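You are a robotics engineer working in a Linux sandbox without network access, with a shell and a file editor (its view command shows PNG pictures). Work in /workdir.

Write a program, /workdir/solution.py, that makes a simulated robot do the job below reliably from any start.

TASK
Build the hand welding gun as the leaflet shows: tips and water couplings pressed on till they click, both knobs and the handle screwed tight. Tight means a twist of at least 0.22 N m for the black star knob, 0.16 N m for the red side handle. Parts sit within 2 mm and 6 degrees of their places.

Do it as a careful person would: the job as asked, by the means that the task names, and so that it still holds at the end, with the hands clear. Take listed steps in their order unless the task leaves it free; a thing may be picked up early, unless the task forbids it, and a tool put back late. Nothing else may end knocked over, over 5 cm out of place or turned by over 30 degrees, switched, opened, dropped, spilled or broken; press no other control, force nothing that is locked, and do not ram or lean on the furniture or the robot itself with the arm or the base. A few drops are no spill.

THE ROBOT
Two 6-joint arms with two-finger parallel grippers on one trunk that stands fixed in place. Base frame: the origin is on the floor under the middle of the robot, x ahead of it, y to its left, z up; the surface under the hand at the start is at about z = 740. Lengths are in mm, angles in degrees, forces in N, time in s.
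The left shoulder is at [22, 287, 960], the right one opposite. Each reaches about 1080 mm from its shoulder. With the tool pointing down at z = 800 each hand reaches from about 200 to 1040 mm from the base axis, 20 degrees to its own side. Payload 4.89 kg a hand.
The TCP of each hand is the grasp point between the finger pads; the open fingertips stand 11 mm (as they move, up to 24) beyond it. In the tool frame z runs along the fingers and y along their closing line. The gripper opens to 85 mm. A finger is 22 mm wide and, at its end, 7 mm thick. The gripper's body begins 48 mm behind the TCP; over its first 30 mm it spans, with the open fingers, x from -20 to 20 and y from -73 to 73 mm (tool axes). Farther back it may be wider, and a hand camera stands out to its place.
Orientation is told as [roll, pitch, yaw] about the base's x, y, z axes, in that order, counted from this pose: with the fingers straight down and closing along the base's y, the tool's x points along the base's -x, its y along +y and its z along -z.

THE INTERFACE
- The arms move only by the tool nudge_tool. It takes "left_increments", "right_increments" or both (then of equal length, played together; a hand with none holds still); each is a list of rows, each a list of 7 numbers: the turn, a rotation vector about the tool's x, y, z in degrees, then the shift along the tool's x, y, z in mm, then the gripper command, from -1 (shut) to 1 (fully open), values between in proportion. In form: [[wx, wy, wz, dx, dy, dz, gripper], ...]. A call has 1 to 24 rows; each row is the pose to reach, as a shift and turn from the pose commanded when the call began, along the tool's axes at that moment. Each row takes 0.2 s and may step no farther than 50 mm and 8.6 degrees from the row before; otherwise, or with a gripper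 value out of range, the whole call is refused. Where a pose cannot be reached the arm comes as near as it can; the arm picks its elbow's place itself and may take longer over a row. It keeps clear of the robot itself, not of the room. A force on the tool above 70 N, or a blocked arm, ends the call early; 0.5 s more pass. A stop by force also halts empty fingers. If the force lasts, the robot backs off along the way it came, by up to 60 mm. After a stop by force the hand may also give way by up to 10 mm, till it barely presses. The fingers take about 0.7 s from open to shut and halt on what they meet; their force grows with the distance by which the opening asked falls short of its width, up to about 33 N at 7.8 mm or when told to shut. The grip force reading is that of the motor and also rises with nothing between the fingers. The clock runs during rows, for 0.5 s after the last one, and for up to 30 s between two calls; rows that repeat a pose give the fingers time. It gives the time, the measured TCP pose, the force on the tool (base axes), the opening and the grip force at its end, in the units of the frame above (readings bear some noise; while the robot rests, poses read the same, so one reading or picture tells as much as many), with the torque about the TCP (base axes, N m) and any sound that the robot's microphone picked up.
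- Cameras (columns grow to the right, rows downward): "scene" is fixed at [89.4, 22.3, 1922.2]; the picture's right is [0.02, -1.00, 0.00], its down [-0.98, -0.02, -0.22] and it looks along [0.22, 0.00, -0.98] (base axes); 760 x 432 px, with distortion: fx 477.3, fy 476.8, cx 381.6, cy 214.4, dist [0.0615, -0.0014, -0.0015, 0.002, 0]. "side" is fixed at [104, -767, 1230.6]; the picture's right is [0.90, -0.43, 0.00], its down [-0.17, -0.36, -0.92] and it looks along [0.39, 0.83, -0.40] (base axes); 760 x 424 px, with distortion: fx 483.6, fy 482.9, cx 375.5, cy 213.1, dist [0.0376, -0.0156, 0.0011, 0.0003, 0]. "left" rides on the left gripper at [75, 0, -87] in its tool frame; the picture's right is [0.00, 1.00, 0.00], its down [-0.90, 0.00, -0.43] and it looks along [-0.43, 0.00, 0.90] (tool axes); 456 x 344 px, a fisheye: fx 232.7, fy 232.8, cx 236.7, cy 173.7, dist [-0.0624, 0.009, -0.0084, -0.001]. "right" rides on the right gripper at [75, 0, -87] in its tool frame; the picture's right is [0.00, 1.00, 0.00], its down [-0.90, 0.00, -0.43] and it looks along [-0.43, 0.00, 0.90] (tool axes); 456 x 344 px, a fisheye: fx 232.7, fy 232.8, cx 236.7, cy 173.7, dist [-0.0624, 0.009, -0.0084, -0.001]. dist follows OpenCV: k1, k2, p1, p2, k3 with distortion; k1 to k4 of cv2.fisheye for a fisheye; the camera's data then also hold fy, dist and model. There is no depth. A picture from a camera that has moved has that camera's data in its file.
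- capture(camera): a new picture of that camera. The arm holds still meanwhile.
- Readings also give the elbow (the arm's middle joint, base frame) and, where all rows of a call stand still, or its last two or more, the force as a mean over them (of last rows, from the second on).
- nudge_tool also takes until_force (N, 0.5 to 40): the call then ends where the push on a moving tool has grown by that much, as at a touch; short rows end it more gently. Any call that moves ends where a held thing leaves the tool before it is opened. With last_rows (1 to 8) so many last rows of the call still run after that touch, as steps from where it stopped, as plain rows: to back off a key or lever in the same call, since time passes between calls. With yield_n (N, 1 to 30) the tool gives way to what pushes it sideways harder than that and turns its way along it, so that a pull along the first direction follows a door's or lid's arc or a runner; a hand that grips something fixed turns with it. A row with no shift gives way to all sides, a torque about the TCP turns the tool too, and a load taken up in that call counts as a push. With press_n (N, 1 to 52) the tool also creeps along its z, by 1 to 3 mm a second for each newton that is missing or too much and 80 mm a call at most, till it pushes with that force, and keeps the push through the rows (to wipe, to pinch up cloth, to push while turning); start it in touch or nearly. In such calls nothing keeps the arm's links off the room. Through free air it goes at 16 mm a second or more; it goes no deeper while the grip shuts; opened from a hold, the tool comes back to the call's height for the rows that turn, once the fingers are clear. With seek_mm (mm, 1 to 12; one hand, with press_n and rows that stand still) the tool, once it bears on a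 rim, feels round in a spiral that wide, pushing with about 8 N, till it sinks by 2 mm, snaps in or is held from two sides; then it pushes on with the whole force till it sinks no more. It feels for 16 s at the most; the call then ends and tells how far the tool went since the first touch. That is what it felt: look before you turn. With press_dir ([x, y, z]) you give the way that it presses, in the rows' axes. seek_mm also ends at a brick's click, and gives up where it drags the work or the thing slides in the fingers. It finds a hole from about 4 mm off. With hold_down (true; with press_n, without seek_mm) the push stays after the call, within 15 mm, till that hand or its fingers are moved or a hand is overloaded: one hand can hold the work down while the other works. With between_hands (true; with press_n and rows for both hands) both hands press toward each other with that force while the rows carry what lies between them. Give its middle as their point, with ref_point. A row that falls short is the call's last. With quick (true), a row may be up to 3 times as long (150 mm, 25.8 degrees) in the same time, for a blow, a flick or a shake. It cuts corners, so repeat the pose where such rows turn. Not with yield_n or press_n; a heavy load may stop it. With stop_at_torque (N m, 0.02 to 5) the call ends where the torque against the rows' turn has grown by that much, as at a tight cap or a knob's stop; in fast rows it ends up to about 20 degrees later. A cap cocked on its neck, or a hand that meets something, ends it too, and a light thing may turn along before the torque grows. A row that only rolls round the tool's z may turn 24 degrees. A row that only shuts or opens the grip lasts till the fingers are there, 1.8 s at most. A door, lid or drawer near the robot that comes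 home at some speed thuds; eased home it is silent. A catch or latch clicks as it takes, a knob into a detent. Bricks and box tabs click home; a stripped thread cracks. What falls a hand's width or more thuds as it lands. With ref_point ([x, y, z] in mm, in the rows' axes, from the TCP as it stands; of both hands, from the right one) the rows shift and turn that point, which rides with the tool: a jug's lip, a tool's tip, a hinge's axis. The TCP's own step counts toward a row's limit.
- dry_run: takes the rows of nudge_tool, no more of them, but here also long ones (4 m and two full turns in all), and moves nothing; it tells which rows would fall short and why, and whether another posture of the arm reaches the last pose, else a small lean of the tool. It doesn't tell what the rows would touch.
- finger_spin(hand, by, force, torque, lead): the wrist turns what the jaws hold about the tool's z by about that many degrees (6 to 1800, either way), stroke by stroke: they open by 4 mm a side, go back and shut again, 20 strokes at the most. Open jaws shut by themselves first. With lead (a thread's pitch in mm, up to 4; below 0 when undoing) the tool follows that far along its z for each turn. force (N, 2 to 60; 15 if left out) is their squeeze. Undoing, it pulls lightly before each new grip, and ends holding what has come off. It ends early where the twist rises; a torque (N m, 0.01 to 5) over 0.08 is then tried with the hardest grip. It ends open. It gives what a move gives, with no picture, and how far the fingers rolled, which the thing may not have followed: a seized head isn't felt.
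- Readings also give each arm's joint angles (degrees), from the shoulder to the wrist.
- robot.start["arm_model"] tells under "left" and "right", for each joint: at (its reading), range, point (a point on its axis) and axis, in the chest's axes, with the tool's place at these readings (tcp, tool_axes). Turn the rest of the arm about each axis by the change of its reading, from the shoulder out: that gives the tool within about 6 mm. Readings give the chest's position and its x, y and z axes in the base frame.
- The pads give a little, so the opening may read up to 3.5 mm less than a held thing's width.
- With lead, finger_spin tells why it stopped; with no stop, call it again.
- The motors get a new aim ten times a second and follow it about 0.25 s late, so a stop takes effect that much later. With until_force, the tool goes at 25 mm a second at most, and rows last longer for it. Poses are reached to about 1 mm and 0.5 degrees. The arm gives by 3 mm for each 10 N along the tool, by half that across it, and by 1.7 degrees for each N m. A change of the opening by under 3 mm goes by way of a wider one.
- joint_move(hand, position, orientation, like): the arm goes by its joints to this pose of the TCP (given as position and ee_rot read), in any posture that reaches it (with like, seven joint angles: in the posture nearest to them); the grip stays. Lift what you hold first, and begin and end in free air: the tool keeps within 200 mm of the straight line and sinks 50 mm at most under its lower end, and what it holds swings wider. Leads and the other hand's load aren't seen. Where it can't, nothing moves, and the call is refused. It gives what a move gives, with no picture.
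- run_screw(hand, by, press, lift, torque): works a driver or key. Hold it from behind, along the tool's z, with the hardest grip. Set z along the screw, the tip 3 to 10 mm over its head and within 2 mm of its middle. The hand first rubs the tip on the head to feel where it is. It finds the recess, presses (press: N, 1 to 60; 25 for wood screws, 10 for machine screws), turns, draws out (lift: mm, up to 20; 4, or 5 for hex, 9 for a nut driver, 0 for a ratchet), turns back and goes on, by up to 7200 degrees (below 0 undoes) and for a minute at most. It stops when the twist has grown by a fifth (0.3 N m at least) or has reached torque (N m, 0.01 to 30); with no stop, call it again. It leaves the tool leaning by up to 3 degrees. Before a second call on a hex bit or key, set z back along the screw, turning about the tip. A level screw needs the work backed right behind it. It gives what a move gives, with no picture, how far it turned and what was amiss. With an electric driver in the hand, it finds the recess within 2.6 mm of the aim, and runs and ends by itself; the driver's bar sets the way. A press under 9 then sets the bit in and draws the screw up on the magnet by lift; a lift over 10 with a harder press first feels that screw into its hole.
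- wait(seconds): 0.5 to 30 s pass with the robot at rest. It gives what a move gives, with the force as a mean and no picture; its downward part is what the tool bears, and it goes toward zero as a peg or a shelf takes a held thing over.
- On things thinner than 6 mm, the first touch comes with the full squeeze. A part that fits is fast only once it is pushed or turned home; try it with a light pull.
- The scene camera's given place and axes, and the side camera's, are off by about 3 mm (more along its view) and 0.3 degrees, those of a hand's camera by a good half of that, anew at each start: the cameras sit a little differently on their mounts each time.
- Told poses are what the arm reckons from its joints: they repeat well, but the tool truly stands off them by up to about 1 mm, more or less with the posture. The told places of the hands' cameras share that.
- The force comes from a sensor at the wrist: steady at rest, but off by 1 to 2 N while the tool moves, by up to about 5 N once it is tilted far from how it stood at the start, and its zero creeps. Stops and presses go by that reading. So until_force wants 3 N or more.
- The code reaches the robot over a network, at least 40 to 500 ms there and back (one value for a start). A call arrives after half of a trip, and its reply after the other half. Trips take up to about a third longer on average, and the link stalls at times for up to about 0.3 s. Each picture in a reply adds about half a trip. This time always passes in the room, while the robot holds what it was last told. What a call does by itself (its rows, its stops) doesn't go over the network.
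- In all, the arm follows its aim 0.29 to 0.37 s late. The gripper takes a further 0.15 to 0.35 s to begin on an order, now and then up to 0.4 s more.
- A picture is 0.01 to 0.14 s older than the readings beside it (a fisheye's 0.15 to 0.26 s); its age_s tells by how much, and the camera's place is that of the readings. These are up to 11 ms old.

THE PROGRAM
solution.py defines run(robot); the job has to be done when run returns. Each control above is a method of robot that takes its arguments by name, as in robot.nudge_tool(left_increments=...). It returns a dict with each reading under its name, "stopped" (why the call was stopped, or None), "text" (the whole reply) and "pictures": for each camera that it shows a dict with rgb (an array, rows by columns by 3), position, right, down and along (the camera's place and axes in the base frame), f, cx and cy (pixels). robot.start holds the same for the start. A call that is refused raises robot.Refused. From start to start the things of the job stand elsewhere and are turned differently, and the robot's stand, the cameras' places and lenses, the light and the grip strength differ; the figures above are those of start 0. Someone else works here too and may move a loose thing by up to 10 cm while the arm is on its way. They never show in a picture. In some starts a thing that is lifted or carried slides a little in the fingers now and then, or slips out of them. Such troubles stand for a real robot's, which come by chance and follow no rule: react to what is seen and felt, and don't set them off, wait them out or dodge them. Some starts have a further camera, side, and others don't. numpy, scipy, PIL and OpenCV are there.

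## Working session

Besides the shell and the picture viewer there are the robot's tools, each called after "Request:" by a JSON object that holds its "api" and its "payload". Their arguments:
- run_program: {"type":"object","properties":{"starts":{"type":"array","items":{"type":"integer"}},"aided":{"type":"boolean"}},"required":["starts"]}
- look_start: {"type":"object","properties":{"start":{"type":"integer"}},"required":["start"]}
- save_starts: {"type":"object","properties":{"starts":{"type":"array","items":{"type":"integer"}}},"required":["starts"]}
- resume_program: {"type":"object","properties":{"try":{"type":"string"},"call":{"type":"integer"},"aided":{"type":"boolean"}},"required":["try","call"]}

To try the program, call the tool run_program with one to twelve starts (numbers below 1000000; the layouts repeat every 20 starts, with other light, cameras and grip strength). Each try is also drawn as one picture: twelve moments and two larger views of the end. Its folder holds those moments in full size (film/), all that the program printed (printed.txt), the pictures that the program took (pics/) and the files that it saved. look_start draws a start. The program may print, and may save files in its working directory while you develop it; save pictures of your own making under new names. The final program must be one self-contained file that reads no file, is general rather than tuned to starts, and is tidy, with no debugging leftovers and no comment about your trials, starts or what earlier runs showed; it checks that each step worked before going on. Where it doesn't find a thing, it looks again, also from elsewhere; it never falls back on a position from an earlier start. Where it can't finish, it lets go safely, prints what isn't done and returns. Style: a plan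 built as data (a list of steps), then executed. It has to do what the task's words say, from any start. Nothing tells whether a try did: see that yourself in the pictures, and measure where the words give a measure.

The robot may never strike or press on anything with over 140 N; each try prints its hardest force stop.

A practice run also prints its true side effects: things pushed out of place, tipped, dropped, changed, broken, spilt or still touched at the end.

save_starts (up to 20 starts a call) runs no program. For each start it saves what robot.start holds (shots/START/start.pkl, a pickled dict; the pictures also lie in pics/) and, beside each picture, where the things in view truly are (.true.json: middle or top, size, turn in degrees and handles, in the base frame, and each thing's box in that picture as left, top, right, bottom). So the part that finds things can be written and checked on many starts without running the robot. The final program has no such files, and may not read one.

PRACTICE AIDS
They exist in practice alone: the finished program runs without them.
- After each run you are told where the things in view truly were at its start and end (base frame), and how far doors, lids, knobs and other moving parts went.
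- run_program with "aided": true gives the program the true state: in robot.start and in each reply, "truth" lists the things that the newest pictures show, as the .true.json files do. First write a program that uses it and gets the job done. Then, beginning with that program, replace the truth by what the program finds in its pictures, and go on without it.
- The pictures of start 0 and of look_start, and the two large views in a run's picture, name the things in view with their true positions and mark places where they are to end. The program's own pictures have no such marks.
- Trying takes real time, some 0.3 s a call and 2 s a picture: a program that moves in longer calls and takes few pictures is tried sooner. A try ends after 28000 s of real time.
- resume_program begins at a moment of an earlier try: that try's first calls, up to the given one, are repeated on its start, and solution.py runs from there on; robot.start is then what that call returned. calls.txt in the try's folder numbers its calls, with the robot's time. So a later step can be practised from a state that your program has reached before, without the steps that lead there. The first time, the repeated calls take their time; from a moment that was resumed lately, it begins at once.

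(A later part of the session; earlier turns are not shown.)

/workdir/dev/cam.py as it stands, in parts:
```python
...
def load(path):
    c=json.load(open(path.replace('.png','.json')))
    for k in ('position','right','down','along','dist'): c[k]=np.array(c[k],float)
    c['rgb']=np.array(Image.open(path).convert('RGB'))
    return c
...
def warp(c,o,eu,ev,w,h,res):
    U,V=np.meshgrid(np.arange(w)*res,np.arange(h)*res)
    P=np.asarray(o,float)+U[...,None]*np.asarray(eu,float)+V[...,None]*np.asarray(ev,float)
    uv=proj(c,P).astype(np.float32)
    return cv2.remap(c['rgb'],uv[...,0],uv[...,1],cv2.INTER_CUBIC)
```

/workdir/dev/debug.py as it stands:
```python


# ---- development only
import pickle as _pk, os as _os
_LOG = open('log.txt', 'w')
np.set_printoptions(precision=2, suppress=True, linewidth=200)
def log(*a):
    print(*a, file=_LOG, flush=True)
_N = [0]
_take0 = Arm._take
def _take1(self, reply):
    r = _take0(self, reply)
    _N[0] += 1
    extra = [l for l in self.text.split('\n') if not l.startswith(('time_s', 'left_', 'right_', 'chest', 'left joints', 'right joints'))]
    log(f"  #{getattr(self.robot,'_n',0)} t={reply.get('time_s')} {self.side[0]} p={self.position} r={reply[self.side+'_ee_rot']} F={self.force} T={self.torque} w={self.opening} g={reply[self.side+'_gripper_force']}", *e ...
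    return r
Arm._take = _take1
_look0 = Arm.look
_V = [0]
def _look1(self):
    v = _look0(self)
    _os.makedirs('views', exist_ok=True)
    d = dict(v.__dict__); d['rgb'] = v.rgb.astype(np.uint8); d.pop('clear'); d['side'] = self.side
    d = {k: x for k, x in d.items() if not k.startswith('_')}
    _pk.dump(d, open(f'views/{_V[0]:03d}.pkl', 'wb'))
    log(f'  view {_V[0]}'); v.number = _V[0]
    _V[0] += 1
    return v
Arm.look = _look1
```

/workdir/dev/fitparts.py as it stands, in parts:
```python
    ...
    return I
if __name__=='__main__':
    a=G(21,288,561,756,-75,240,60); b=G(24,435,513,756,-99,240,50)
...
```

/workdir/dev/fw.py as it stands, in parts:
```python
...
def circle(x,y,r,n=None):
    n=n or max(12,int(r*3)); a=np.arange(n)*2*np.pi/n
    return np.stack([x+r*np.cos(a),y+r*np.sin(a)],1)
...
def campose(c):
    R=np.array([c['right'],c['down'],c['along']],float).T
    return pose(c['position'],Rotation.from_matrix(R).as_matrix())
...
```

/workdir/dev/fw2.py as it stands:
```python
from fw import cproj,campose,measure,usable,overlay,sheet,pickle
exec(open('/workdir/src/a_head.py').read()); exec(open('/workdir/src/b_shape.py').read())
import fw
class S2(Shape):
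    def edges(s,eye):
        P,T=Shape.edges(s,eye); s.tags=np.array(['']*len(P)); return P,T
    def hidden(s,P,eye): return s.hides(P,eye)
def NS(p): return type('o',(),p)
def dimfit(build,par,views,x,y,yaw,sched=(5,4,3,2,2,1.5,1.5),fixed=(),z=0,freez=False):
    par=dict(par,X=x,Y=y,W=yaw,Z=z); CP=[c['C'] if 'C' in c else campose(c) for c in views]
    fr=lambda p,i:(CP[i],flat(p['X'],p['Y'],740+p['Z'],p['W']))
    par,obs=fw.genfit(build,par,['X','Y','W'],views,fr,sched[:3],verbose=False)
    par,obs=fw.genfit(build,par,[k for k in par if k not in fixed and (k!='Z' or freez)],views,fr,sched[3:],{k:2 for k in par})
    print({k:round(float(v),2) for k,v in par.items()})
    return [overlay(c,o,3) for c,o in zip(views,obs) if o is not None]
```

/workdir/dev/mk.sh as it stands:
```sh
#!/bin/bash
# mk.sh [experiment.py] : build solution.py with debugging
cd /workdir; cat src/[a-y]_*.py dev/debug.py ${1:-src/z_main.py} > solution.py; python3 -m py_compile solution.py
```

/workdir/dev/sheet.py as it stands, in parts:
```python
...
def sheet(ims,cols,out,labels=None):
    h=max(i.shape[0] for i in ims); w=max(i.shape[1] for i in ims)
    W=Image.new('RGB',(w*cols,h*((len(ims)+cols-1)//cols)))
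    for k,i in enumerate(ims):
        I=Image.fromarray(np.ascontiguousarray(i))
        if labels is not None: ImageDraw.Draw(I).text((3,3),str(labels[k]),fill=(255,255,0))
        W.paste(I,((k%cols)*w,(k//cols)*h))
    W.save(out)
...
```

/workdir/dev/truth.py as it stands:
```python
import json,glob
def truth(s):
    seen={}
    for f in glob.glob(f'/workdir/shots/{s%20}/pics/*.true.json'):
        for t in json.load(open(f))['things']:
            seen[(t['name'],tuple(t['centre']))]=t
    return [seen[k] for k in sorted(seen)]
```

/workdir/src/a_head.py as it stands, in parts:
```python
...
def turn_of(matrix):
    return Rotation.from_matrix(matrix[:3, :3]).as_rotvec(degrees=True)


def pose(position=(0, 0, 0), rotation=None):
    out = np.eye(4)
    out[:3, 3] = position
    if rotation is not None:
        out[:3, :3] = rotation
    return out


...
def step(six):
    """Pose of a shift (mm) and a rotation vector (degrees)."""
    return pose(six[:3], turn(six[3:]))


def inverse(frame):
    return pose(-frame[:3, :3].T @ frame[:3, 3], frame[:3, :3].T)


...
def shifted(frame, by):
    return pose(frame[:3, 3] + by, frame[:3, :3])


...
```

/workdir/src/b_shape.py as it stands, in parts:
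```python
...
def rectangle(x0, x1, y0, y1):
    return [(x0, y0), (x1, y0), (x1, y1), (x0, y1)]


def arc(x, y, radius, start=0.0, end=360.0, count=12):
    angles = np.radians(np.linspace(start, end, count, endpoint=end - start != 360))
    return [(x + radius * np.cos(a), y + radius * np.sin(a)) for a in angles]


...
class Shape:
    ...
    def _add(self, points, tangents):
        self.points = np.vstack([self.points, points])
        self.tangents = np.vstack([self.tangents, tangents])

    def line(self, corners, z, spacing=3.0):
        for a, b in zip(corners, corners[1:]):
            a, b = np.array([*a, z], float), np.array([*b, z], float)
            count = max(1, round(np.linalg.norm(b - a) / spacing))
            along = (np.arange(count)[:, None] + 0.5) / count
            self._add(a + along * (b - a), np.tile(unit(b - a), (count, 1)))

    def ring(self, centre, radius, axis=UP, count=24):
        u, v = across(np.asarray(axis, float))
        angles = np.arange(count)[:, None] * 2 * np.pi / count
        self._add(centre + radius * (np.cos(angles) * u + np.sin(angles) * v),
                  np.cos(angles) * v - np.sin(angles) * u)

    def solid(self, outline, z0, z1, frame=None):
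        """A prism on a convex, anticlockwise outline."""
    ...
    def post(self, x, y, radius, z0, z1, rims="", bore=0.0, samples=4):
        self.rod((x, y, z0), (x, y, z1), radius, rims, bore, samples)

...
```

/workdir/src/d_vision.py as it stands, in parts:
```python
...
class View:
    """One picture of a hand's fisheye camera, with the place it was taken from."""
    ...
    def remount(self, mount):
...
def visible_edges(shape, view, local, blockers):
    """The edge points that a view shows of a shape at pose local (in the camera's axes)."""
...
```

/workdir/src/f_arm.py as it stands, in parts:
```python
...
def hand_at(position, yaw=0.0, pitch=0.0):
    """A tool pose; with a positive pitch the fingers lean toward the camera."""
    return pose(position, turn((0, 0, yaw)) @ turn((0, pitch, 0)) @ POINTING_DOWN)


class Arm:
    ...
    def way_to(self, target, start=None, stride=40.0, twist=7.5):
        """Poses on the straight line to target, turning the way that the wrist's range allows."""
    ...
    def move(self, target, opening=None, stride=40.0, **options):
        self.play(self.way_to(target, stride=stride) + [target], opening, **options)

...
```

View /workdir/t.png

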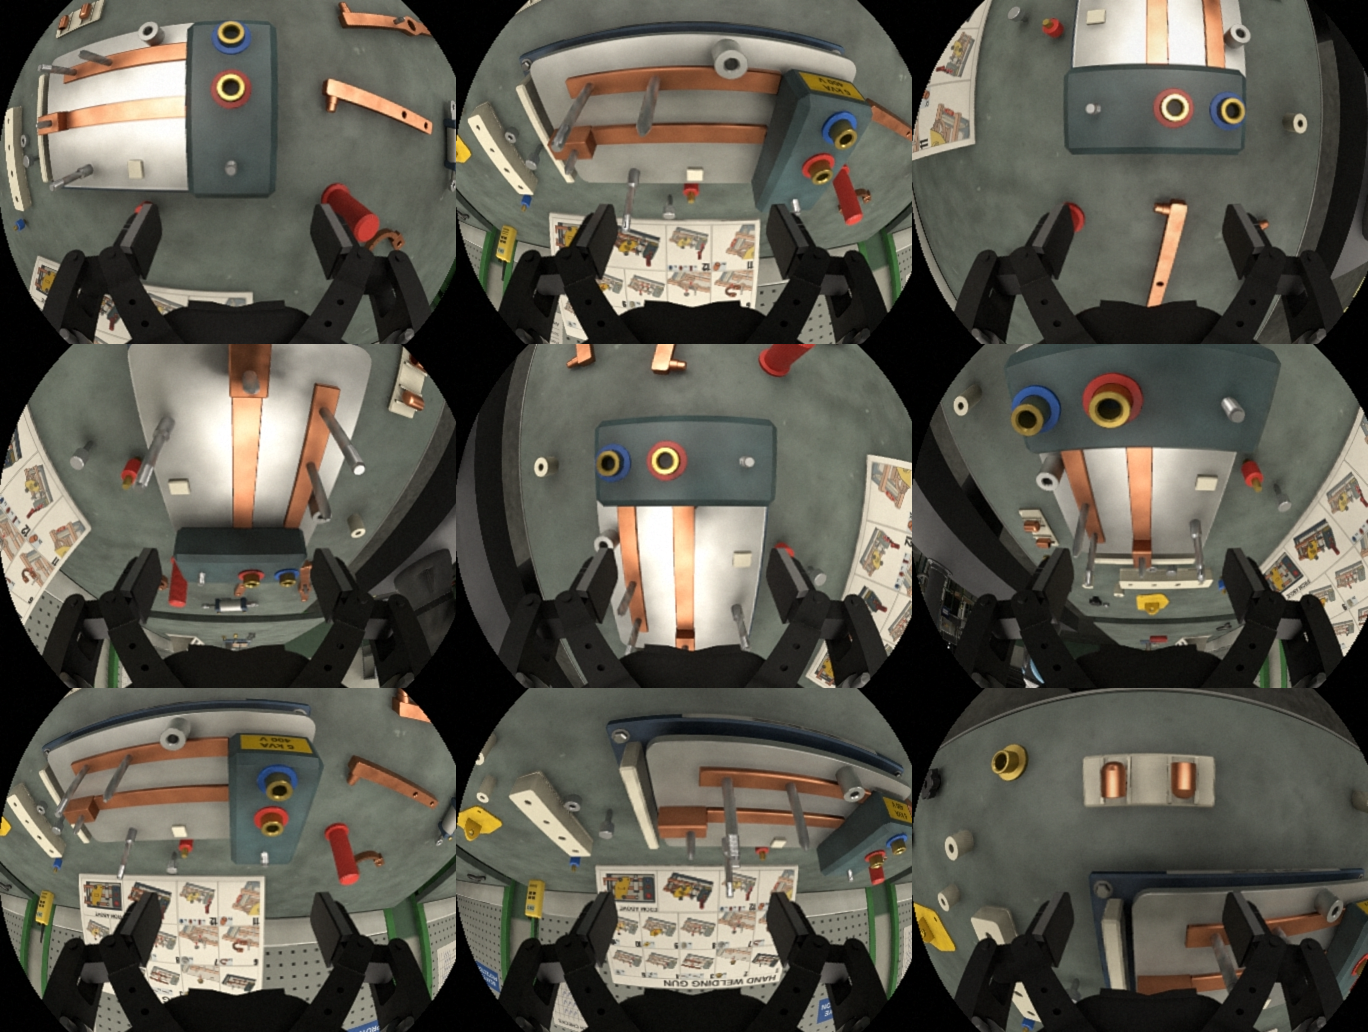

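View /workdir/t3.png

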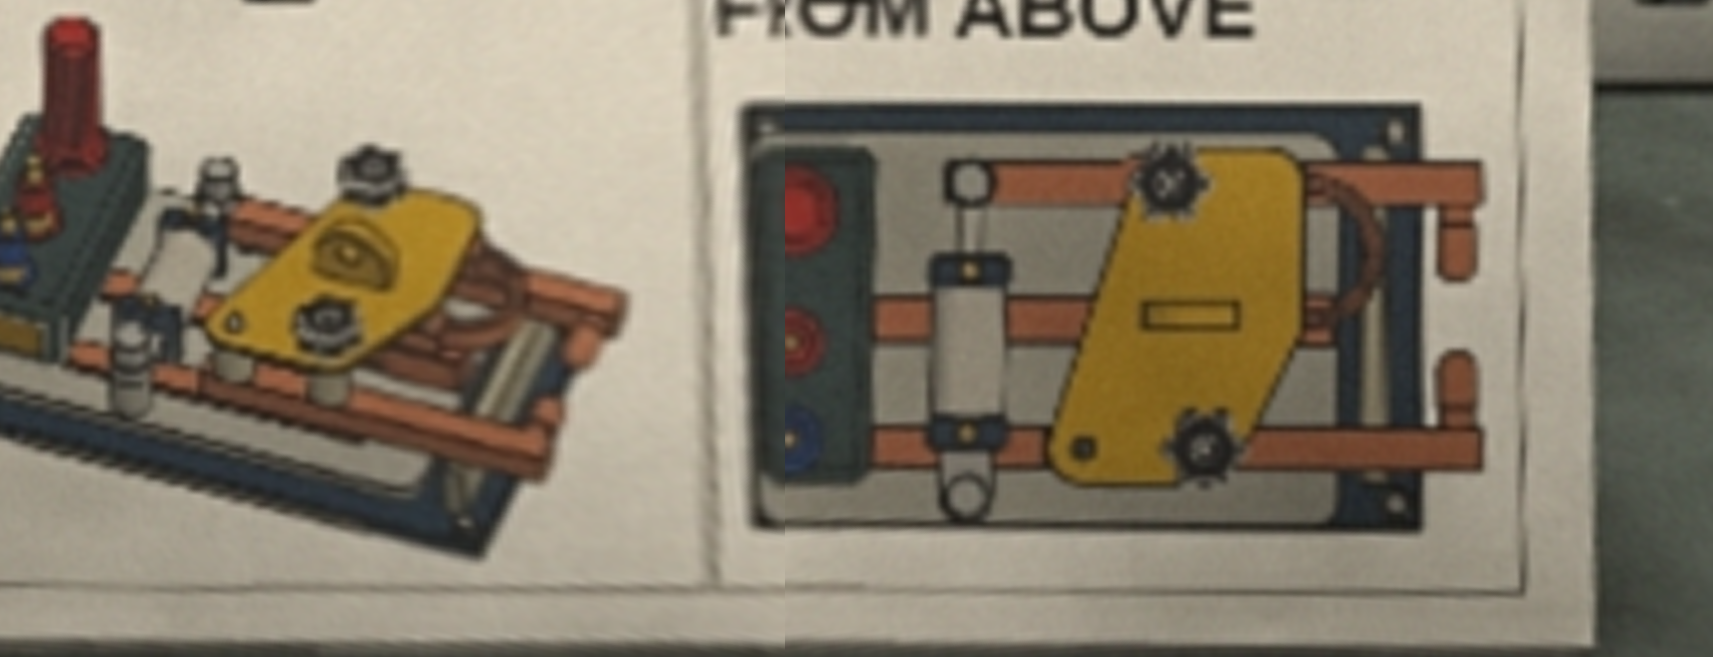

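```bash
cd /workdir && cut -c1-200 runs/004_start0/log.txt | head -40; cat dev/fitparts.py | head -12; python3 -c "
import pickle
V=pickle.load(open('dev/views0.pkl','rb'))
import sys; sys.path.insert(0,'dev')
from sheet import *
P={43:(261,3,750),46:(324,-66,753),49:(307,-220,751),52:(326,-276,746),58:(482,31,758),61:None,36:(285,109,756)}
ims=[]
for i in range(36,65):
    print(i,V[i]['name'],V[i]['args'])
"
```

```text
  #1 t=0.0 l p=[ 542.5  140.4 1056.7] r=[0.0, 0.0, 0.0] F=[0. 0. 0.] T=[0. 0. 0.] w=85.1 g=0.1
  #1 t=0.0 r p=[ 605.5 -278.7 1103.7] r=[0.0, 0.0, -0.1] F=[0. 0. 0.] T=[0. 0. 0.] w=85.1 g=0.1
  #2 t=3.2 r p=[ 399.9 -650.  1050.2] r=[0.0, -0.1, -0.1] F=[ 0.6  0.5 -0.1] T=[-0.08  0.1   0.  ] w=85.1 g=0.1
  #3 t=5.1 l p=[479.7 210.  950.4] r=[-0.1, 0.0, 0.0] F=[ 0.2 -0.1 -0.1] T=[0.02 0.01 0.01] w=85.1 g=0.0
  #4 t=7.4 l p=[599.9 100.1 798.8] r=[0.0, 0.0, 0.0] F=[-0.6 -0.5  0.1] T=[ 0.08 -0.08  0.  ] w=85.1 g=0.1
  #5 t=8.7 l p=[599.8 100.2 798.9] r=[0.0, 0.0, 0.0] F=[-0.1 -0.1  0.1] T=[0.03 0.   0.01] w=85.1 g=0.0
  #6 t=9.9 l p=[599.8 100.2 798.8] r=[0.0, 0.0, 0.0] F=[ 0.  -0.3  0.1] T=[0.05 0.   0.  ] w=85.1 g=0.0
  #7 t=11.2 l p=[599.8 100.2 798.8] r=[0.0, 0.0, 0.0] F=[ 0.  -0.1  0.2] T=[0.03 0.01 0.  ] w=85.1 g=0.2
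  #8 t=12.5 l p=[599.8 100.2 798.8] r=[0.0, 0.0, 0.0] F=[ 0.  -0.1  0.2] T=[0.02 0.   0.  ] w=85.1 g=0.1
  #9 t=13.8 l p=[599.8 100.2 798.8] r=[0.0, 0.0, 0.0] F=[0.  0.  0.3] T=[ 0.01 -0.01  0.01] w=85.1 g=0.1
  #10 t=15.1 l p=[598.8 100.4 799. ] r=[0.0, 0.0, 0.0] F=[0.3 0.1 0.2] T=[0.01 0.05 0.01] w=85.1 g=0.0
  #11 t=16.4 l p=[598.8 100.5 799. ] r=[0.0, 0.0, 0.0] F=[0.3 0.1 0.3] T=[0.01 0.04 0.01] w=85.1 g=0.1
  #12 t=17.6 l p=[598.8 100.5 799. ] r=[0.0, 0.0, 0.0] F=[ 0.3 -0.3  0.2] T=[0.05 0.05 0.01] w=85.1 g=0.0
  #13 t=18.9 l p=[598.8 100.5 798.9] r=[0.0, 0.0, 0.0] F=[0.2 0.1 0.2] T=[0.   0.03 0.01] w=85.1 g=0.0
  #14 t=20.2 l p=[598.8 100.4 799. ] r=[0.0, 0.0, 0.0] F=[0.3 0.1 0.5] T=[-0.01  0.05  0.01] w=85.1 g=0.0
converge
  #15 t=21.9 l p=[603.  103.3 795.1] r=[0.0, 0.0, 20.1] F=[-0.2 -0.1  0.6] T=[ 0.02 -0.02  0.  ] w=85.1 g=0.0
  #16 t=23.2 l p=[603.  103.3 795.2] r=[0.0, 0.0, 20.0] F=[-0.2 -0.2  0.7] T=[ 0.04 -0.03  0.01] w=85.1 g=0.1
  #17 t=24.5 l p=[603.1 102.  795. ] r=[0.0, 0.0, 20.0] F=[-0.1 -0.3  0.4] T=[ 0.04 -0.01  0.02] w=85.1 g=0.2
  #18 t=25.8 l p=[603.2 103.2 795.1] r=[0.0, 0.0, 20.0] F=[-0.2 -0.4  0.1] T=[ 0.05 -0.04  0.01] w=85.1 g=0.1
  #19 t=27.1 l p=[603.2 103.1 795.1] r=[0.0, 0.0, 20.0] F=[ 0.  -0.3 -0.3] T=[ 0.05 -0.02  0.  ] w=85.1 g=0.0
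every row is in reach dict_keys(['stopped', 'text', 'every row is in reach', 'truth', 'pictures'])
every row is in reach dict_keys(['stopped', 'text', 'every row is in reach', 'truth', 'pictures'])
opening 85
  #22 t=29.3 l p=[599.6  99.8 774.6] r=[0.0, 0.1, -0.1] F=[-0.2 -0.1  0.2] T=[ 0.02 -0.02  0.  ] w=85.1 g=0.2
  #23 t=30.4 l p=[599.5  99.8 774.7] r=[0.0, 0.1, -0.1] F=[-0.2  0.1  0. ] T=[ 0.01 -0.02  0.  ] w=85.1 g=0.1
  view 0
  #25 t=34.4 l p=[600.1 100.7 750.5] r=[0.0, 0.1, -0.1] F=[ 0.  -0.4  0.5] T=[ 0.06 -0.01  0.01] w=85.1 g=0.1 stopped in row 14 (left hand): the force on the tool changed by as much as was asked; the 
  #26 t=36.1 l p=[600.1 100.7 750.6] r=[0.0, 0.1, -0.1] F=[ 0.  -0.2  0.2] T=[ 0.03  0.   -0.01] w=85.1 g=0.1
opening 40
  #27 t=37.4 l p=[600.1  99.3 775.4] r=[0.0, -0.1, -0.1] F=[ 0.  -0.4 -0.6] T=[ 0.05 -0.01 -0.02] w=40.3 g=0.0
  #28 t=38.5 l p=[600.1  99.3 775.2] r=[0.0, -0.1, -0.1] F=[-0.4 -0.1 -0.4] T=[ 0.03 -0.06 -0.01] w=40.3 g=0.1
  view 1
  #30 t=41.5 l p=[599.8  99.3 762.3] r=[0.0, 0.0, -0.1] F=[ 0.  -0.2  1. ] T=[0.05 0.01 0.  ] w=40.3 g=0.0 stopped in row 9 (left hand): the force on the tool changed by as much as was asked; the comm
  #31 t=43.2 l p=[599.9  99.3 762.3] r=[0.0, -0.1, -0.1] F=[ 0.1 -0.3  0.7] T=[0.05 0.02 0.  ] w=40.3 g=0.1
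opening 20
  #32 t=45.1 l p=[599.7 100.6 774.7] r=[0.0, 0.0, 0.4] F=[-0.3 -0.1 -0.2] T=[ 0.02 -0.04 -0.01] w=19.6 g=0.1
  #33 t=46.2 l p=[599.7 100.6 774.7] r=[0.0, -0.1, 0.4] F=[-0.1 -0.1 -0.5] T=[ 0.02 -0.01 -0.01] w=19.6 g=0.0
  view 2
  #35 t=49.0 l p=[600.5 100.2 764.2] r=[0.0, 0.0, 0.3] F=[-0.1 -0.4  0.6] T=[ 0.07 -0.03  0.02] w=19.6 g=0.0 stopped in row 8 (left hand): the force on the tool changed by as much as was asked; the co
from fw import *
from cam import *
from sheet import grid
V=pickle.load(open('/workdir/dev/views0.pkl','rb'))
jp=pickle.load(open('jigpar2.pkl','rb')); ML=step(np.array([jp[f'm{k}'] for k in range(6)]))
def fix(c):
    if c['h']!='left': return c
    C=campose(c)@ML; c=dict(c); c['position']=C[:3,3]; c['right'],c['down'],c['along']=C[:3,:3].T; return c
V=[fix(c) for c in V]
def G(i,x,y,z,yaw,w,h,res=0.2):
    u=turn([0,0,yaw])[:,0]; v=-turn([0,0,yaw])[:,1]
    im=warp(V[i],np.array([x,y,z])-u*w/2-v*h/2,u,v,int(w/res),int(h/res),res); I=im.copy()
36 tips ([285, 109, 755], 140, 0, 0, 20)
37 tips ([285, 109, 755], 140, -90, 0, 20)
38 tips ([285, 109, 755], 140, -90, 50, 8)
39 tips ([285, 109, 755], 140, 90, 0, 20)
40 tips ([285, 109, 755], 140, 90, 50, 8)
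41 handle ([530, 445, 790], 150, 0, 55, 5)
42 handle ([530, 445, 830], 140, 0, 0, 20)
43 bush ([261, 3, 750], 130, 0, 0, 20)
44 bush ([261, 3, 750], 130, 90, 45, 8)
45 bush ([261, 3, 750], 140, 60, 62, 8)
46 spacer ([324, -66, 755], 130, 0, 0, 20)
47 spacer ([324, -66, 755], 130, 90, 45, 8)
48 spacer ([324, -66, 755], 140, 60, 62, 8)
49 knob ([307, -220, 752], 130, 0, 0, 20)
50 knob ([307, -220, 752], 130, 90, 45, 8)
51 knob ([307, -220, 752], 140, 60, 62, 8)
52 collar ([326, -276, 746], 130, 0, 0, 20)
53 collar ([326, -276, 746], 130, 90, 45, 8)
54 collar ([326, -276, 746], 140, 60, 62, 8)
55 plate ([451, -250, 750], 130, 0, 0, 20)
56 plate ([451, -250, 750], 130, 90, 45, 8)
57 plate ([451, -250, 750], 140, 0, 62, 8)
58 pin ([482, 31, 760], 130, 0, 0, 20)
59 pin ([482, 31, 760], 130, 90, 45, 8)
60 pin ([482, 31, 760], 140, 0, 62, 8)
61 blue ([590, -80, 760], 130, 0, 0, 20)
62 blue ([590, -80, 760], 130, 90, 45, 8)
63 blue ([590, -80, 760], 140, 0, 62, 8)
64 rack ([475, -50, 760], 170, 90, 0, 20)
```

```bash
cd /workdir/dev && cat > side1.py <<'EOF'
from fitparts import V
from sheet import *
import numpy as np
def side(i,x,y,w,h,res=0.12,step=5):
    c=V[i]; d=np.array([x,y,0])-c['position']; d[2]=0; d/=np.linalg.norm(d); r=np.array([d[1],-d[0],0])
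    o=np.array([x,y,740+h-8.])-r*w/2
    im=np.ascontiguousarray(warp(c,o,r,[0,0,-1],int(w/res),int(h/res),res)); I=im.copy()
    for k in np.arange(-w/2,w/2,step): cv2.line(I,(int((k+w/2)/res),0),(int((k+w/2)/res),im.shape[0]),(0,255,255),1)
    for k in np.arange(0,h-8,step): cv2.line(I,(0,int((h-8-k)/res)),(im.shape[1],int((h-8-k)/res)),(0,255,255),1)
    I=cv2.addWeighted(I,0.25,im,0.75,0)
    for k in np.arange(0,h-8,step*2): cv2.putText(I,'%d'%k,(0,int((h-8-k)/res)+4),0,0.4,(255,255,0))
    return I
if __name__=='__main__':
    ims=[side(45,261,3,40,60),side(48,324,-66,40,60),side(51,307,-220,40,60),side(54,326,-276,40,60),side(60,482,31,40,60),side(63,590,-80,40,60),side(41,530,445,80,120,0.24,10),side(57,451,-250,80,60,0.24,10)]
    sheet(ims,4,'/workdir/t.png')
EOF
python3 side1.py >/dev/null
```

```text
(no output)
```

View /workdir/t.png

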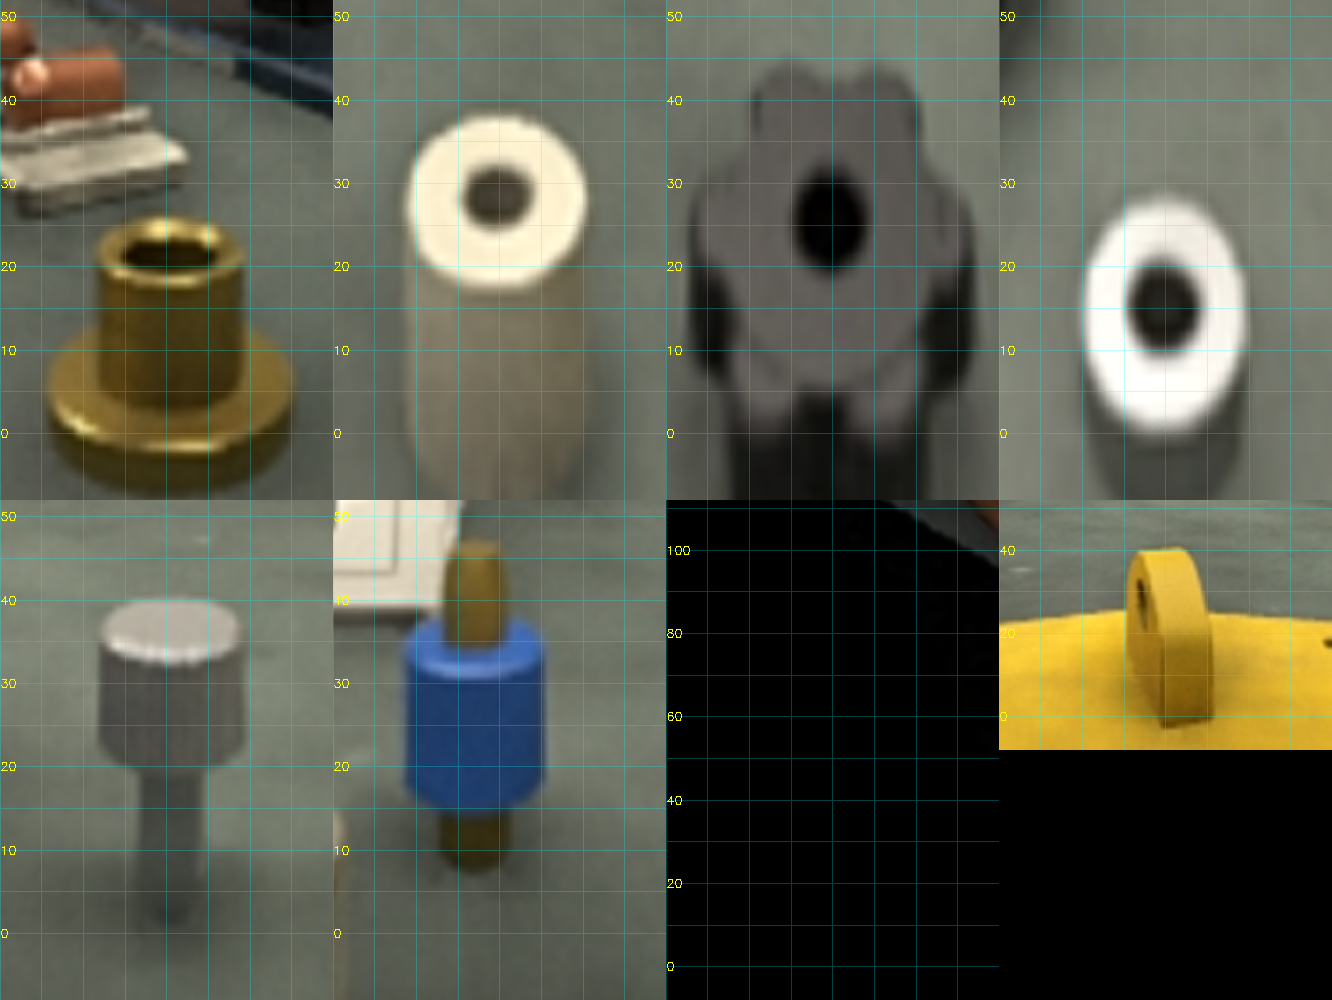

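```bash
cd /workdir && cat > dev/e2.py <<'EOF'
def run(robot):
    L,R=Arm(robot,'left'),Arm(robot,'right')
    aim=[L.tool.copy()]
    def go(ps,tag='',**kw):
        back=inverse(aim[0])
        rows=[[*map(float,turn_of(back@p)),*map(float,(back@p)[:3,3]),1.0] for p in ps]
        r=robot.nudge_tool(left_increments=rows,**kw); _take0(L,r); aim[0]=ps[-1]
        log(tag,'err',L.position-ps[-1][:3,3],turn_of(L.tool@inverse(ps[-1])),L.stopped)
    rng=np.random.default_rng(0)
    go(L.way_to(hand_at((480,100,920)),aim[0]))
    for k in range(10):
        T=hand_at((480+rng.uniform(-80,80),100+rng.uniform(-80,80),920),rng.uniform(-60,60))
        go(L.way_to(T,aim[0]),'arrive')
        if k%2==0:
            for j in range(1,5): go([shifted(T,(0,0,-3*j))],'  down3')
        else:
            for j in range(1,3): go([shifted(T,(0,0,-10*(j-1)-2*i)) for i in range(1,6)],'  down10',until_force=4)
    def look(T,dist,yaw,tilt,off=8):
        Rm=hand_at((0,0,0),yaw,-(tilt+off-25.5))[:3,:3]; a=np.radians([tilt,yaw])
        d=np.array([np.sin(a[0])*np.cos(a[1]),np.sin(a[0])*np.sin(a[1]),-np.cos(a[0])])
        p=np.array(T,float)-d*dist-Rm@[75,0,-87.]
        L.move(shifted(pose(p,Rm),(0,0,930-p[2]))); L.move(pose(p,Rm)); L.look(); L.move(shifted(L.tool,(0,0,930-p[2])))
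    L.move(hand_at((560,400,930))); L.look()
    for yaw,tilt,d in ((0,0,190),(0,50,230),(-90,50,230),(90,50,230)): look((540,440,790),d,yaw,tilt)
    for yaw,tilt,d in ((0,0,160),(0,50,210),(-90,50,210)): look((560,230,765),d,yaw,tilt)
EOF
dev/mk.sh dev/e2.py
```

```text
(no output)
```

Request:
{"api": "run_program", "payload": {"starts": [0], "aided": true}}

```text
start 0: the program ran to its end; ended at 120 s after 72 calls; force stops 0; side effects: none; picture: runs/005_start0/film.png
truly, at the start (base frame, mm): flanged bush middle [261.0, 3.0, 750.0], turned -161.0 degrees; short copper arm middle [435.0, 513.0, 748.0], turned -99.0 degrees; long copper arm middle [288.0, 561.0, 760.0], turned -75.0 degrees; air cylinder middle [461.0, 681.0, 759.0], turned -79.0 degrees; clevis pin middle [482.0, 31.0, 758.0], turned -167.0 degrees; clevis pin middle [599.0, 198.0, 758.0], turned -19.0 degrees; copper shunt middle [621.0, 543.0, 747.0], turned -136.0 degrees; steel collar middle [326.0, -276.0, 746.0], turned 78.0 degrees; steel collar middle [453.0, -7.0, 746.0], turned -77.0 degrees; nylon spacer middle [275.0, 330.0, 753.0], turned 104.0 degrees; nylon spacer middle [382.0, -113.0, 753.0], turned -148.0 degrees; nylon spacer middle [324.0, -66.0, 753.0], turned 175.0 degrees; yellow side plate middle [451.0, -250.0, 758.0], turned 17.0 degrees; copper gun tip middle [285.0, 131.0, 756.0], turned -90.0 degrees; copper gun tip middle [285.0, 87.0, 756.0], turned -90.0 degrees; black star knob middle [307.0, -220.0, 751.0], turned -140.0 degrees
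truly, at the end (base frame, mm): flanged bush middle [261.0, 3.0, 750.0], turned -161.0 degrees; short copper arm middle [435.0, 513.0, 748.0], turned -99.0 degrees; long copper arm middle [288.0, 561.0, 760.0], turned -75.0 degrees; air cylinder middle [461.0, 681.0, 759.0], turned -79.0 degrees; clevis pin middle [482.0, 31.0, 758.0], turned -167.0 degrees; clevis pin middle [599.0, 198.0, 758.0], turned -19.0 degrees; copper shunt middle [621.0, 543.0, 747.0], turned -136.0 degrees; steel collar middle [326.0, -276.0, 746.0], turned 78.0 degrees; steel collar middle [453.0, -7.0, 746.0], turned -77.0 degrees; nylon spacer middle [275.0, 330.0, 753.0], turned 104.0 degrees; nylon spacer middle [382.0, -113.0, 753.0], turned -148.0 degrees; nylon spacer middle [324.0, -66.0, 753.0], turned 175.0 degrees; yellow side plate middle [451.0, -250.0, 758.0], turned 17.0 degrees; copper gun tip middle [285.0, 131.0, 756.0], turned -90.0 degrees; copper gun tip middle [285.0, 87.0, 756.0], turned -90.0 degrees; black star knob middle [307.0, -220.0, 751.0], turned -140.0 degrees
```

```bash
cd /workdir && grep err runs/005_start0/log.txt; cat > dev/lib.py <<'EOF'
import sys,glob,pickle,time
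sys.path.insert(0,'/workdir/dev')
for _f in sorted(glob.glob('/workdir/src/[a-y]_*.py')): exec(compile(open(_f).read(),_f,'exec'))
from sheet import sheet
from truth import truth
np.set_printoptions(precision=2,suppress=True,linewidth=200)
def rundir(n): return sorted(glob.glob(f'/workdir/runs/{int(n):03d}_*'))[0]
def lv(run,k):
    d=pickle.load(open(f'{rundir(run)}/views/{k:03d}.pkl','rb')); v=View.__new__(View); v.__dict__.update(d); v.rgb=v.rgb.astype(np.float32); v.number=k
    v.remount(inverse(v.told)@v.frame); return v
def nviews(run): return len(glob.glob(f'{rundir(run)}/views/*.pkl'))
def old(c,opening=85.):
    tool=pose(c['pose'][0],c['pose'][1]); return View(c,tool,opening,np.eye(4))
def draw(v,items=(),sc=2,crop=None,mask=False):
    im=cv2.resize(v.rgb.astype(np.uint8),None,fx=sc,fy=sc,interpolation=cv2.INTER_CUBIC); allp=[]
    if mask:
        cs,_=cv2.findContours(cv2.resize(v.clear,None,fx=sc,fy=sc,interpolation=cv2.INTER_NEAREST),cv2.RETR_LIST,cv2.CHAIN_APPROX_NONE); cv2.drawContours(im,cs,-1,(255,0,255),1)
    for shape,P,*col in items:
        _,px,_=visible_edges(shape,v,inverse(v.frame)@P,()); allp.append(px)
        for p in px: cv2.circle(im,tuple(np.round((p+.5)*sc*8-4).astype(int)),8,col[0] if col else (0,255,0),-1,cv2.LINE_AA,3)
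    if crop is not None and len(allp[0]):
        lo=np.maximum(allp[0].min(0)-crop,0)*sc; hi=(allp[0].max(0)+crop)*sc; im=im[int(lo[1]):int(hi[1]),int(lo[0]):int(hi[0])]
    return im
def show(ims,cols,size=None,labels=None,out='/workdir/t.png'):
    if size: ims=[cv2.resize(i,None,fx=min(size[0]/i.shape[1],size[1]/i.shape[0]),fy=min(size[0]/i.shape[1],size[1]/i.shape[0]),interpolation=cv2.INTER_AREA) for i in ims]
    sheet(ims,cols,out,labels)
EOF
cat > dev/sv.py <<'EOF'
from lib import *
# sv.py run cols scale k...
run,cols,sc=int(sys.argv[1]),int(sys.argv[2]),float(sys.argv[3]); ks=[]
for a in sys.argv[4:]:
    ks+=list(range(int(a.split('-')[0]),int(a.split('-')[1])+1)) if '-' in a else [int(a)]
ks=[k for k in ks if k<nviews(run)]
show([draw(lv(run,k),sc=sc) for k in ks],cols,labels=ks)
EOF
python3 dev/sv.py 5 4 0.9 0-7
```

```text
 err [ 0.  -0.2  0.3] [0.1 0.  0. ] None
arrive err [-0.11  0.13 -0.7 ] [-0.2   0.11 -0.12] None
  down3 err [-0.41  0.13  0.2 ] [-0.2   0.11 -0.02] None
  down3 err [-0.11  0.13  0.1 ] [-0.2   0.11 -0.02] None
  down3 err [-0.41  0.23  0.2 ] [-0.2   0.11 -0.02] None
  down3 err [-0.11  0.03  0.2 ] [-0.2   0.11 -0.02] None
arrive err [-0.44  0.38 -0.6 ] [-0.28 -0.02 -0.03] None
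  down10 err [-0.04 -0.22  0.1 ] [-0.28 -0.02 -0.13] None
  down10 err [-0.44 -0.02  0.1 ] [-0.28 -0.02 -0.13] None
arrive err [ 0.34  0.18 -0.9 ] [ 0.17  0.32 -0.24] None
  down3 err [0.14 0.18 0.2 ] [ 0.18  0.22 -0.14] None
  down3 err [0.14 0.08 0.  ] [ 0.18  0.22 -0.14] None
  down3 err [0.04 0.18 0.1 ] [ 0.18  0.22 -0.14] None
  down3 err [0.14 0.08 0.2 ] [ 0.18  0.22 -0.14] None
arrive err [ 0.39 -0.04  0.  ] [ 0.22  0.01 -0.13] None
  down10 err [-0.21 -0.24 -0.3 ] [ 0.17  0.1  -0.13] None
  down10 err [-0.21 -0.24 -0.4 ] [ 0.17  0.1  -0.13] None
arrive err [ 0.02 -0.37 -0.5 ] [0.04 0.13 0.14] None
  down3 err [-0.08 -0.17  0.  ] [0.04 0.13 0.04] None
  down3 err [ 0.02 -0.07 -0.4 ] [0.04 0.13 0.04] None
  down3 err [ 0.02 -0.07 -0.4 ] [0.04 0.13 0.04] None
  down3 err [ 0.12 -0.17 -0.5 ] [0.04 0.13 0.04] None
arrive err [-0.4  -0.11  0.  ] [-0.1  -0.01  0.02] None
  down10 err [-0.1  -0.61  0.4 ] [0.09 0.11 0.12] None
  down10 err [ 0.2  -0.41 -0.2 ] [0.09 0.11 0.12] None
arrive err [-0.05 -0.03  0.2 ] [0.17 0.11 0.  ] None
  down3 err [ 0.05 -0.03 -0.1 ] [0.08 0.06 0.1 ] None
  down3 err [-0.15  0.07 -0.3 ] [0.08 0.06 0.1 ] None
  down3 err [0.15 0.17 0.  ] [0.08 0.06 0.2 ] None
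  down3 err [-0.15  0.07  0.3 ] [0.08 0.06 0.1 ] None
arrive err [-0.19 -0.1  -0.3 ] [-0.16 -0.16  0.04] None
  down10 err [-0.19 -0.4   0.3 ] [-0.16 -0.16 -0.06] None
  down10 err [-0.19 -0.1  -0.3 ] [-0.16 -0.16 -0.06] None
arrive err [-0.06 -0.29 -0.4 ] [ 0.24  0.21 -0.16] None
  down3 err [-0.06  0.21 -0.3 ] [ 0.19  0.12 -0.27] None
  down3 err [ 0.14 -0.09 -0.3 ] [ 0.19  0.12 -0.27] None
  down3 err [-0.06 -0.19 -0.3 ] [ 0.19  0.12 -0.27] None
  down3 err [ 0.04 -0.19 -0.1 ] [ 0.19  0.12 -0.27] None
arrive err [0.17 0.11 0.  ] [-0.09  0.29 -0.06] None
  down10 err [ 0.57 -0.09 -0.2 ] [-0.09  0.29  0.04] None
  down10 err [ 0.17 -0.09  0.  ] [-0.06  0.19  0.04] None
```

View /workdir/t.png

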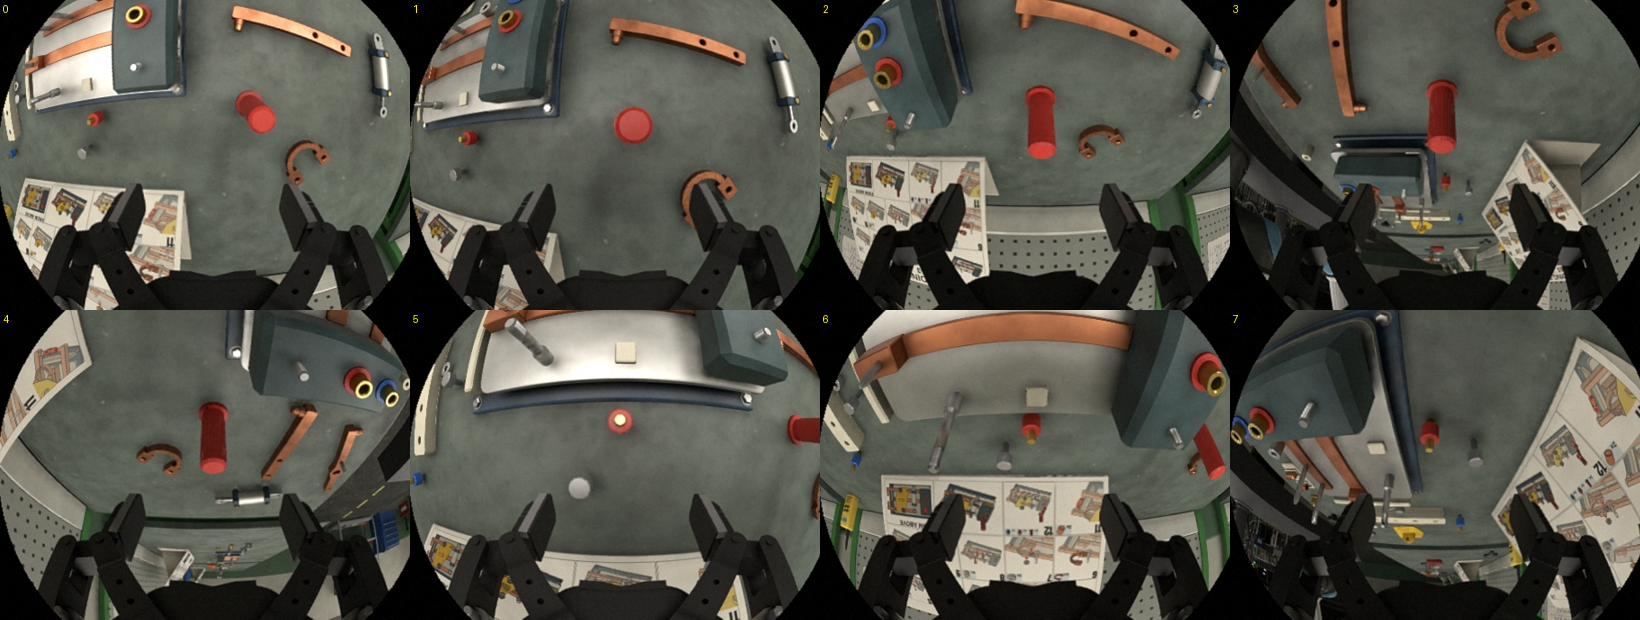

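```bash
cd /workdir/dev && cat > fitp3.py <<'EOF'
from lib import lv
from fitparts import V
from fw2 import *
ML=step(np.array([0.1,1.6,-1.7,0.18,0.26,-0.06])); MR=step(np.array([0,-0.26,-2.7,0.12,0.28,-0.1]))
def D(v,M=ML): return dict(rgb=v.rgb.astype(np.uint8),f=v.focal[0],fy=v.focal[1],cx=v.centre[0],cy=v.centre[1],dist=v.lens[:4][::-1],C=v.told@M)
for c in V:
    if c['h']=='right': c['C']=campose(c)@MR
ims=[]
def handle(p):
    p=NS(p); s=S2(); s.post(0,0,p.f,0,p.fh,'es',samples=0); s.post(0,0,p.r,p.fh+5,p.h,'e',samples=14); s.ring((0,0,p.h2),p.r2); return s
def coup(p):
    p=NS(p); s=S2(); s.post(0,0,p.a,0,p.z0); s.post(0,0,p.r,p.z0,p.z1,'se',samples=6); s.post(0,0,p.b,p.z1,p.z2,'e'); return s
def bush(p):
    p=NS(p); s=S2(); s.post(0,0,p.f,0,p.fh,'se',samples=0); s.post(0,0,p.r,p.fh,p.h,'se',p.b); return s
def tube(p):
    p=NS(p); s=S2(); s.post(0,0,p.r,0,p.h,'se',p.b); return s
def pin(p):
    p=NS(p); s=S2(); s.post(0,0,p.a,4,p.z0); s.post(0,0,p.r,p.z0,p.h,'se'); return s
def knob(p):
    p=NS(p); s=S2(); s.post(0,0,p.a,0,p.z0,'s',samples=3); s.solid(arc(0,0,p.R+p.r-1,count=6),p.z0,p.h); s.ring((0,0,p.h),p.b,count=16)
    for a in range(0,360,60):
        s.line(arc(p.R*np.cos(np.radians(a)),p.R*np.sin(np.radians(a)),p.r,a-70,a+70,7),p.h2)
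    return s
def plate(p):
    p=NS(p); s=S2()
    rim=[*arc(0,55,p.r,90,162,5),*arc(-35,-55,p.r,162,270,7),*arc(15,-55,p.r,270,334,5),*arc(p.x,p.y,p.r,334,360,3),*arc(p.x,55,p.r,0,90,6)]
    s.solid(rim,0,p.h); 
    for a,b in zip(rim,rim[1:]+rim[:1]): s.line([a,b],p.h,np.hypot(a[0]-b[0],a[1]-b[1])/(8 if np.hypot(a[0]-b[0],a[1]-b[1])>20 else 1))
    for x,y in ((0,55),(-35,-55),(15,-55)): s.ring((x,y,p.h),p.b,count=16)
    s.solid(rectangle(-9,29,-6,6),5,25)
    for k in (1,-1):
        a=np.radians(np.arange(5,180,15)); P=np.c_[p.lx+p.lr*np.cos(a),0*a+k*p.lw+p.ly,p.lz+p.lr*np.sin(a)]; s._add(P,np.c_[-np.sin(a),0*a,np.cos(a)])
    return s
if __name__=='__main__':
    H=[D(lv(5,k)) for k in range(0,5)]; C=[D(lv(5,k)) for k in (0,1,5,6,7)]
    ims+=dimfit(handle,dict(f=17.5,fh=5,r=13.5,h=85,h2=88,r2=12),H,541,441,0,sched=(8,6,4,3,2,1.5,1.5))[1:4]
    ims+=dimfit(coup,dict(a=4.8,z0=14,r=9,z1=33,b=4.2,z2=46),C,556,232,0,sched=(8,6,4,3,2,1.5,1.5))[2:5]
    ims+=dimfit(coup,dict(a=4.8,z0=14,r=9,z1=33,b=4.2,z2=46),V[61:64],600,-80,0,sched=(12,8,4,3,2,1.5,1.5))[1:3]
    ims+=dimfit(bush,dict(f=15,fh=5,r=9,h=21,b=6.5),V[43:46],261,3,0)[:2]
    ims+=dimfit(tube,dict(r=11,h=26,b=4.6),V[46:49],324,-66,0)[1:2]
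    ims+=dimfit(tube,dict(r=10,h=12,b=4.6),V[52:55],326,-276,0)[1:2]
    ims+=dimfit(pin,dict(a=3.9,z0=22,r=9,h=36),V[58:61],482,31,0)[1:3]
    ims+=dimfit(knob,dict(a=12,z0=8,R=12.8,r=4.8,h=22,h2=21,b=4.7),V[49:52],307,-220,-140)
    ims+=dimfit(plate,dict(r=15,x=41,y=-2,h=5,b=4.6,lx=10,ly=0,lr=19,lw=7,lz=18),V[55:58],451-3*.96,-250-3*.29,17)
    sheet([cv2.resize(i,None,fx=min(330/i.shape[1],300/i.shape[0]),fy=min(330/i.shape[1],300/i.shape[0]),interpolation=cv2.INTER_AREA) for i in ims],5,'/workdir/t.png')
EOF
python3 fitp3.py
```

```text
rms 0.28 {'': (476, 0.24)}
{'f': 18.78, 'fh': 6.21, 'r': 14.32, 'h': 82.24, 'h2': 85.37, 'r2': 11.43, 'X': 540.33, 'Y': 449.21, 'W': 0.13, 'Z': 0.0}
rms 0.326 {'': (395, 0.3)}
{'a': 5.71, 'z0': 10.76, 'r': 9.27, 'z1': 27.53, 'b': 3.38, 'z2': 45.7, 'X': 548.85, 'Y': 229.05, 'W': -0.16, 'Z': 0.0}
rms 0.315 {'': (227, 0.31)}
{'a': 4.82, 'z0': 11.42, 'r': 9.32, 'z1': 32.23, 'b': 3.39, 'z2': 45.69, 'X': 602.27, 'Y': -75.98, 'W': 0.0, 'Z': 0.0}
rms 0.346 {'': (287, 0.35)}
{'f': 14.92, 'fh': 5.76, 'r': 8.85, 'h': 21.14, 'b': 7.0, 'X': 260.72, 'Y': 3.17, 'W': -0.36, 'Z': 0.0}
rms 0.28 {'': (164, 0.24)}
{'r': 10.9, 'h': 26.21, 'b': 4.02, 'X': 322.94, 'Y': -65.57, 'W': -0.19, 'Z': 0.0}
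rms 0.277 {'': (183, 0.22)}
{'r': 9.86, 'h': 11.56, 'b': 4.42, 'X': 325.01, 'Y': -275.44, 'W': -0.1, 'Z': 0.0}
rms 0.344 {'': (140, 0.3)}
{'a': 3.83, 'z0': 22.91, 'r': 8.8, 'h': 35.88, 'X': 481.58, 'Y': 31.1, 'W': -0.09, 'Z': 0.0}
rms 0.308 {'': (180, 0.29)}
{'a': 13.35, 'z0': 8.0, 'R': 12.68, 'r': 5.21, 'h': 21.92, 'h2': 20.53, 'b': 4.66, 'X': 306.37, 'Y': -219.32, 'W': -139.64, 'Z': 0.0}
rms 0.28 {'': (384, 0.24)}
{'r': 14.83, 'x': 41.11, 'y': -1.55, 'h': 4.2, 'b': 4.3, 'lx': 8.95, 'ly': -0.04, 'lr': 19.08, 'lw': 5.8, 'lz': 17.41, 'X': 447.19, 'Y': -251.22, 'W': 16.63, 'Z': 0.0}
```

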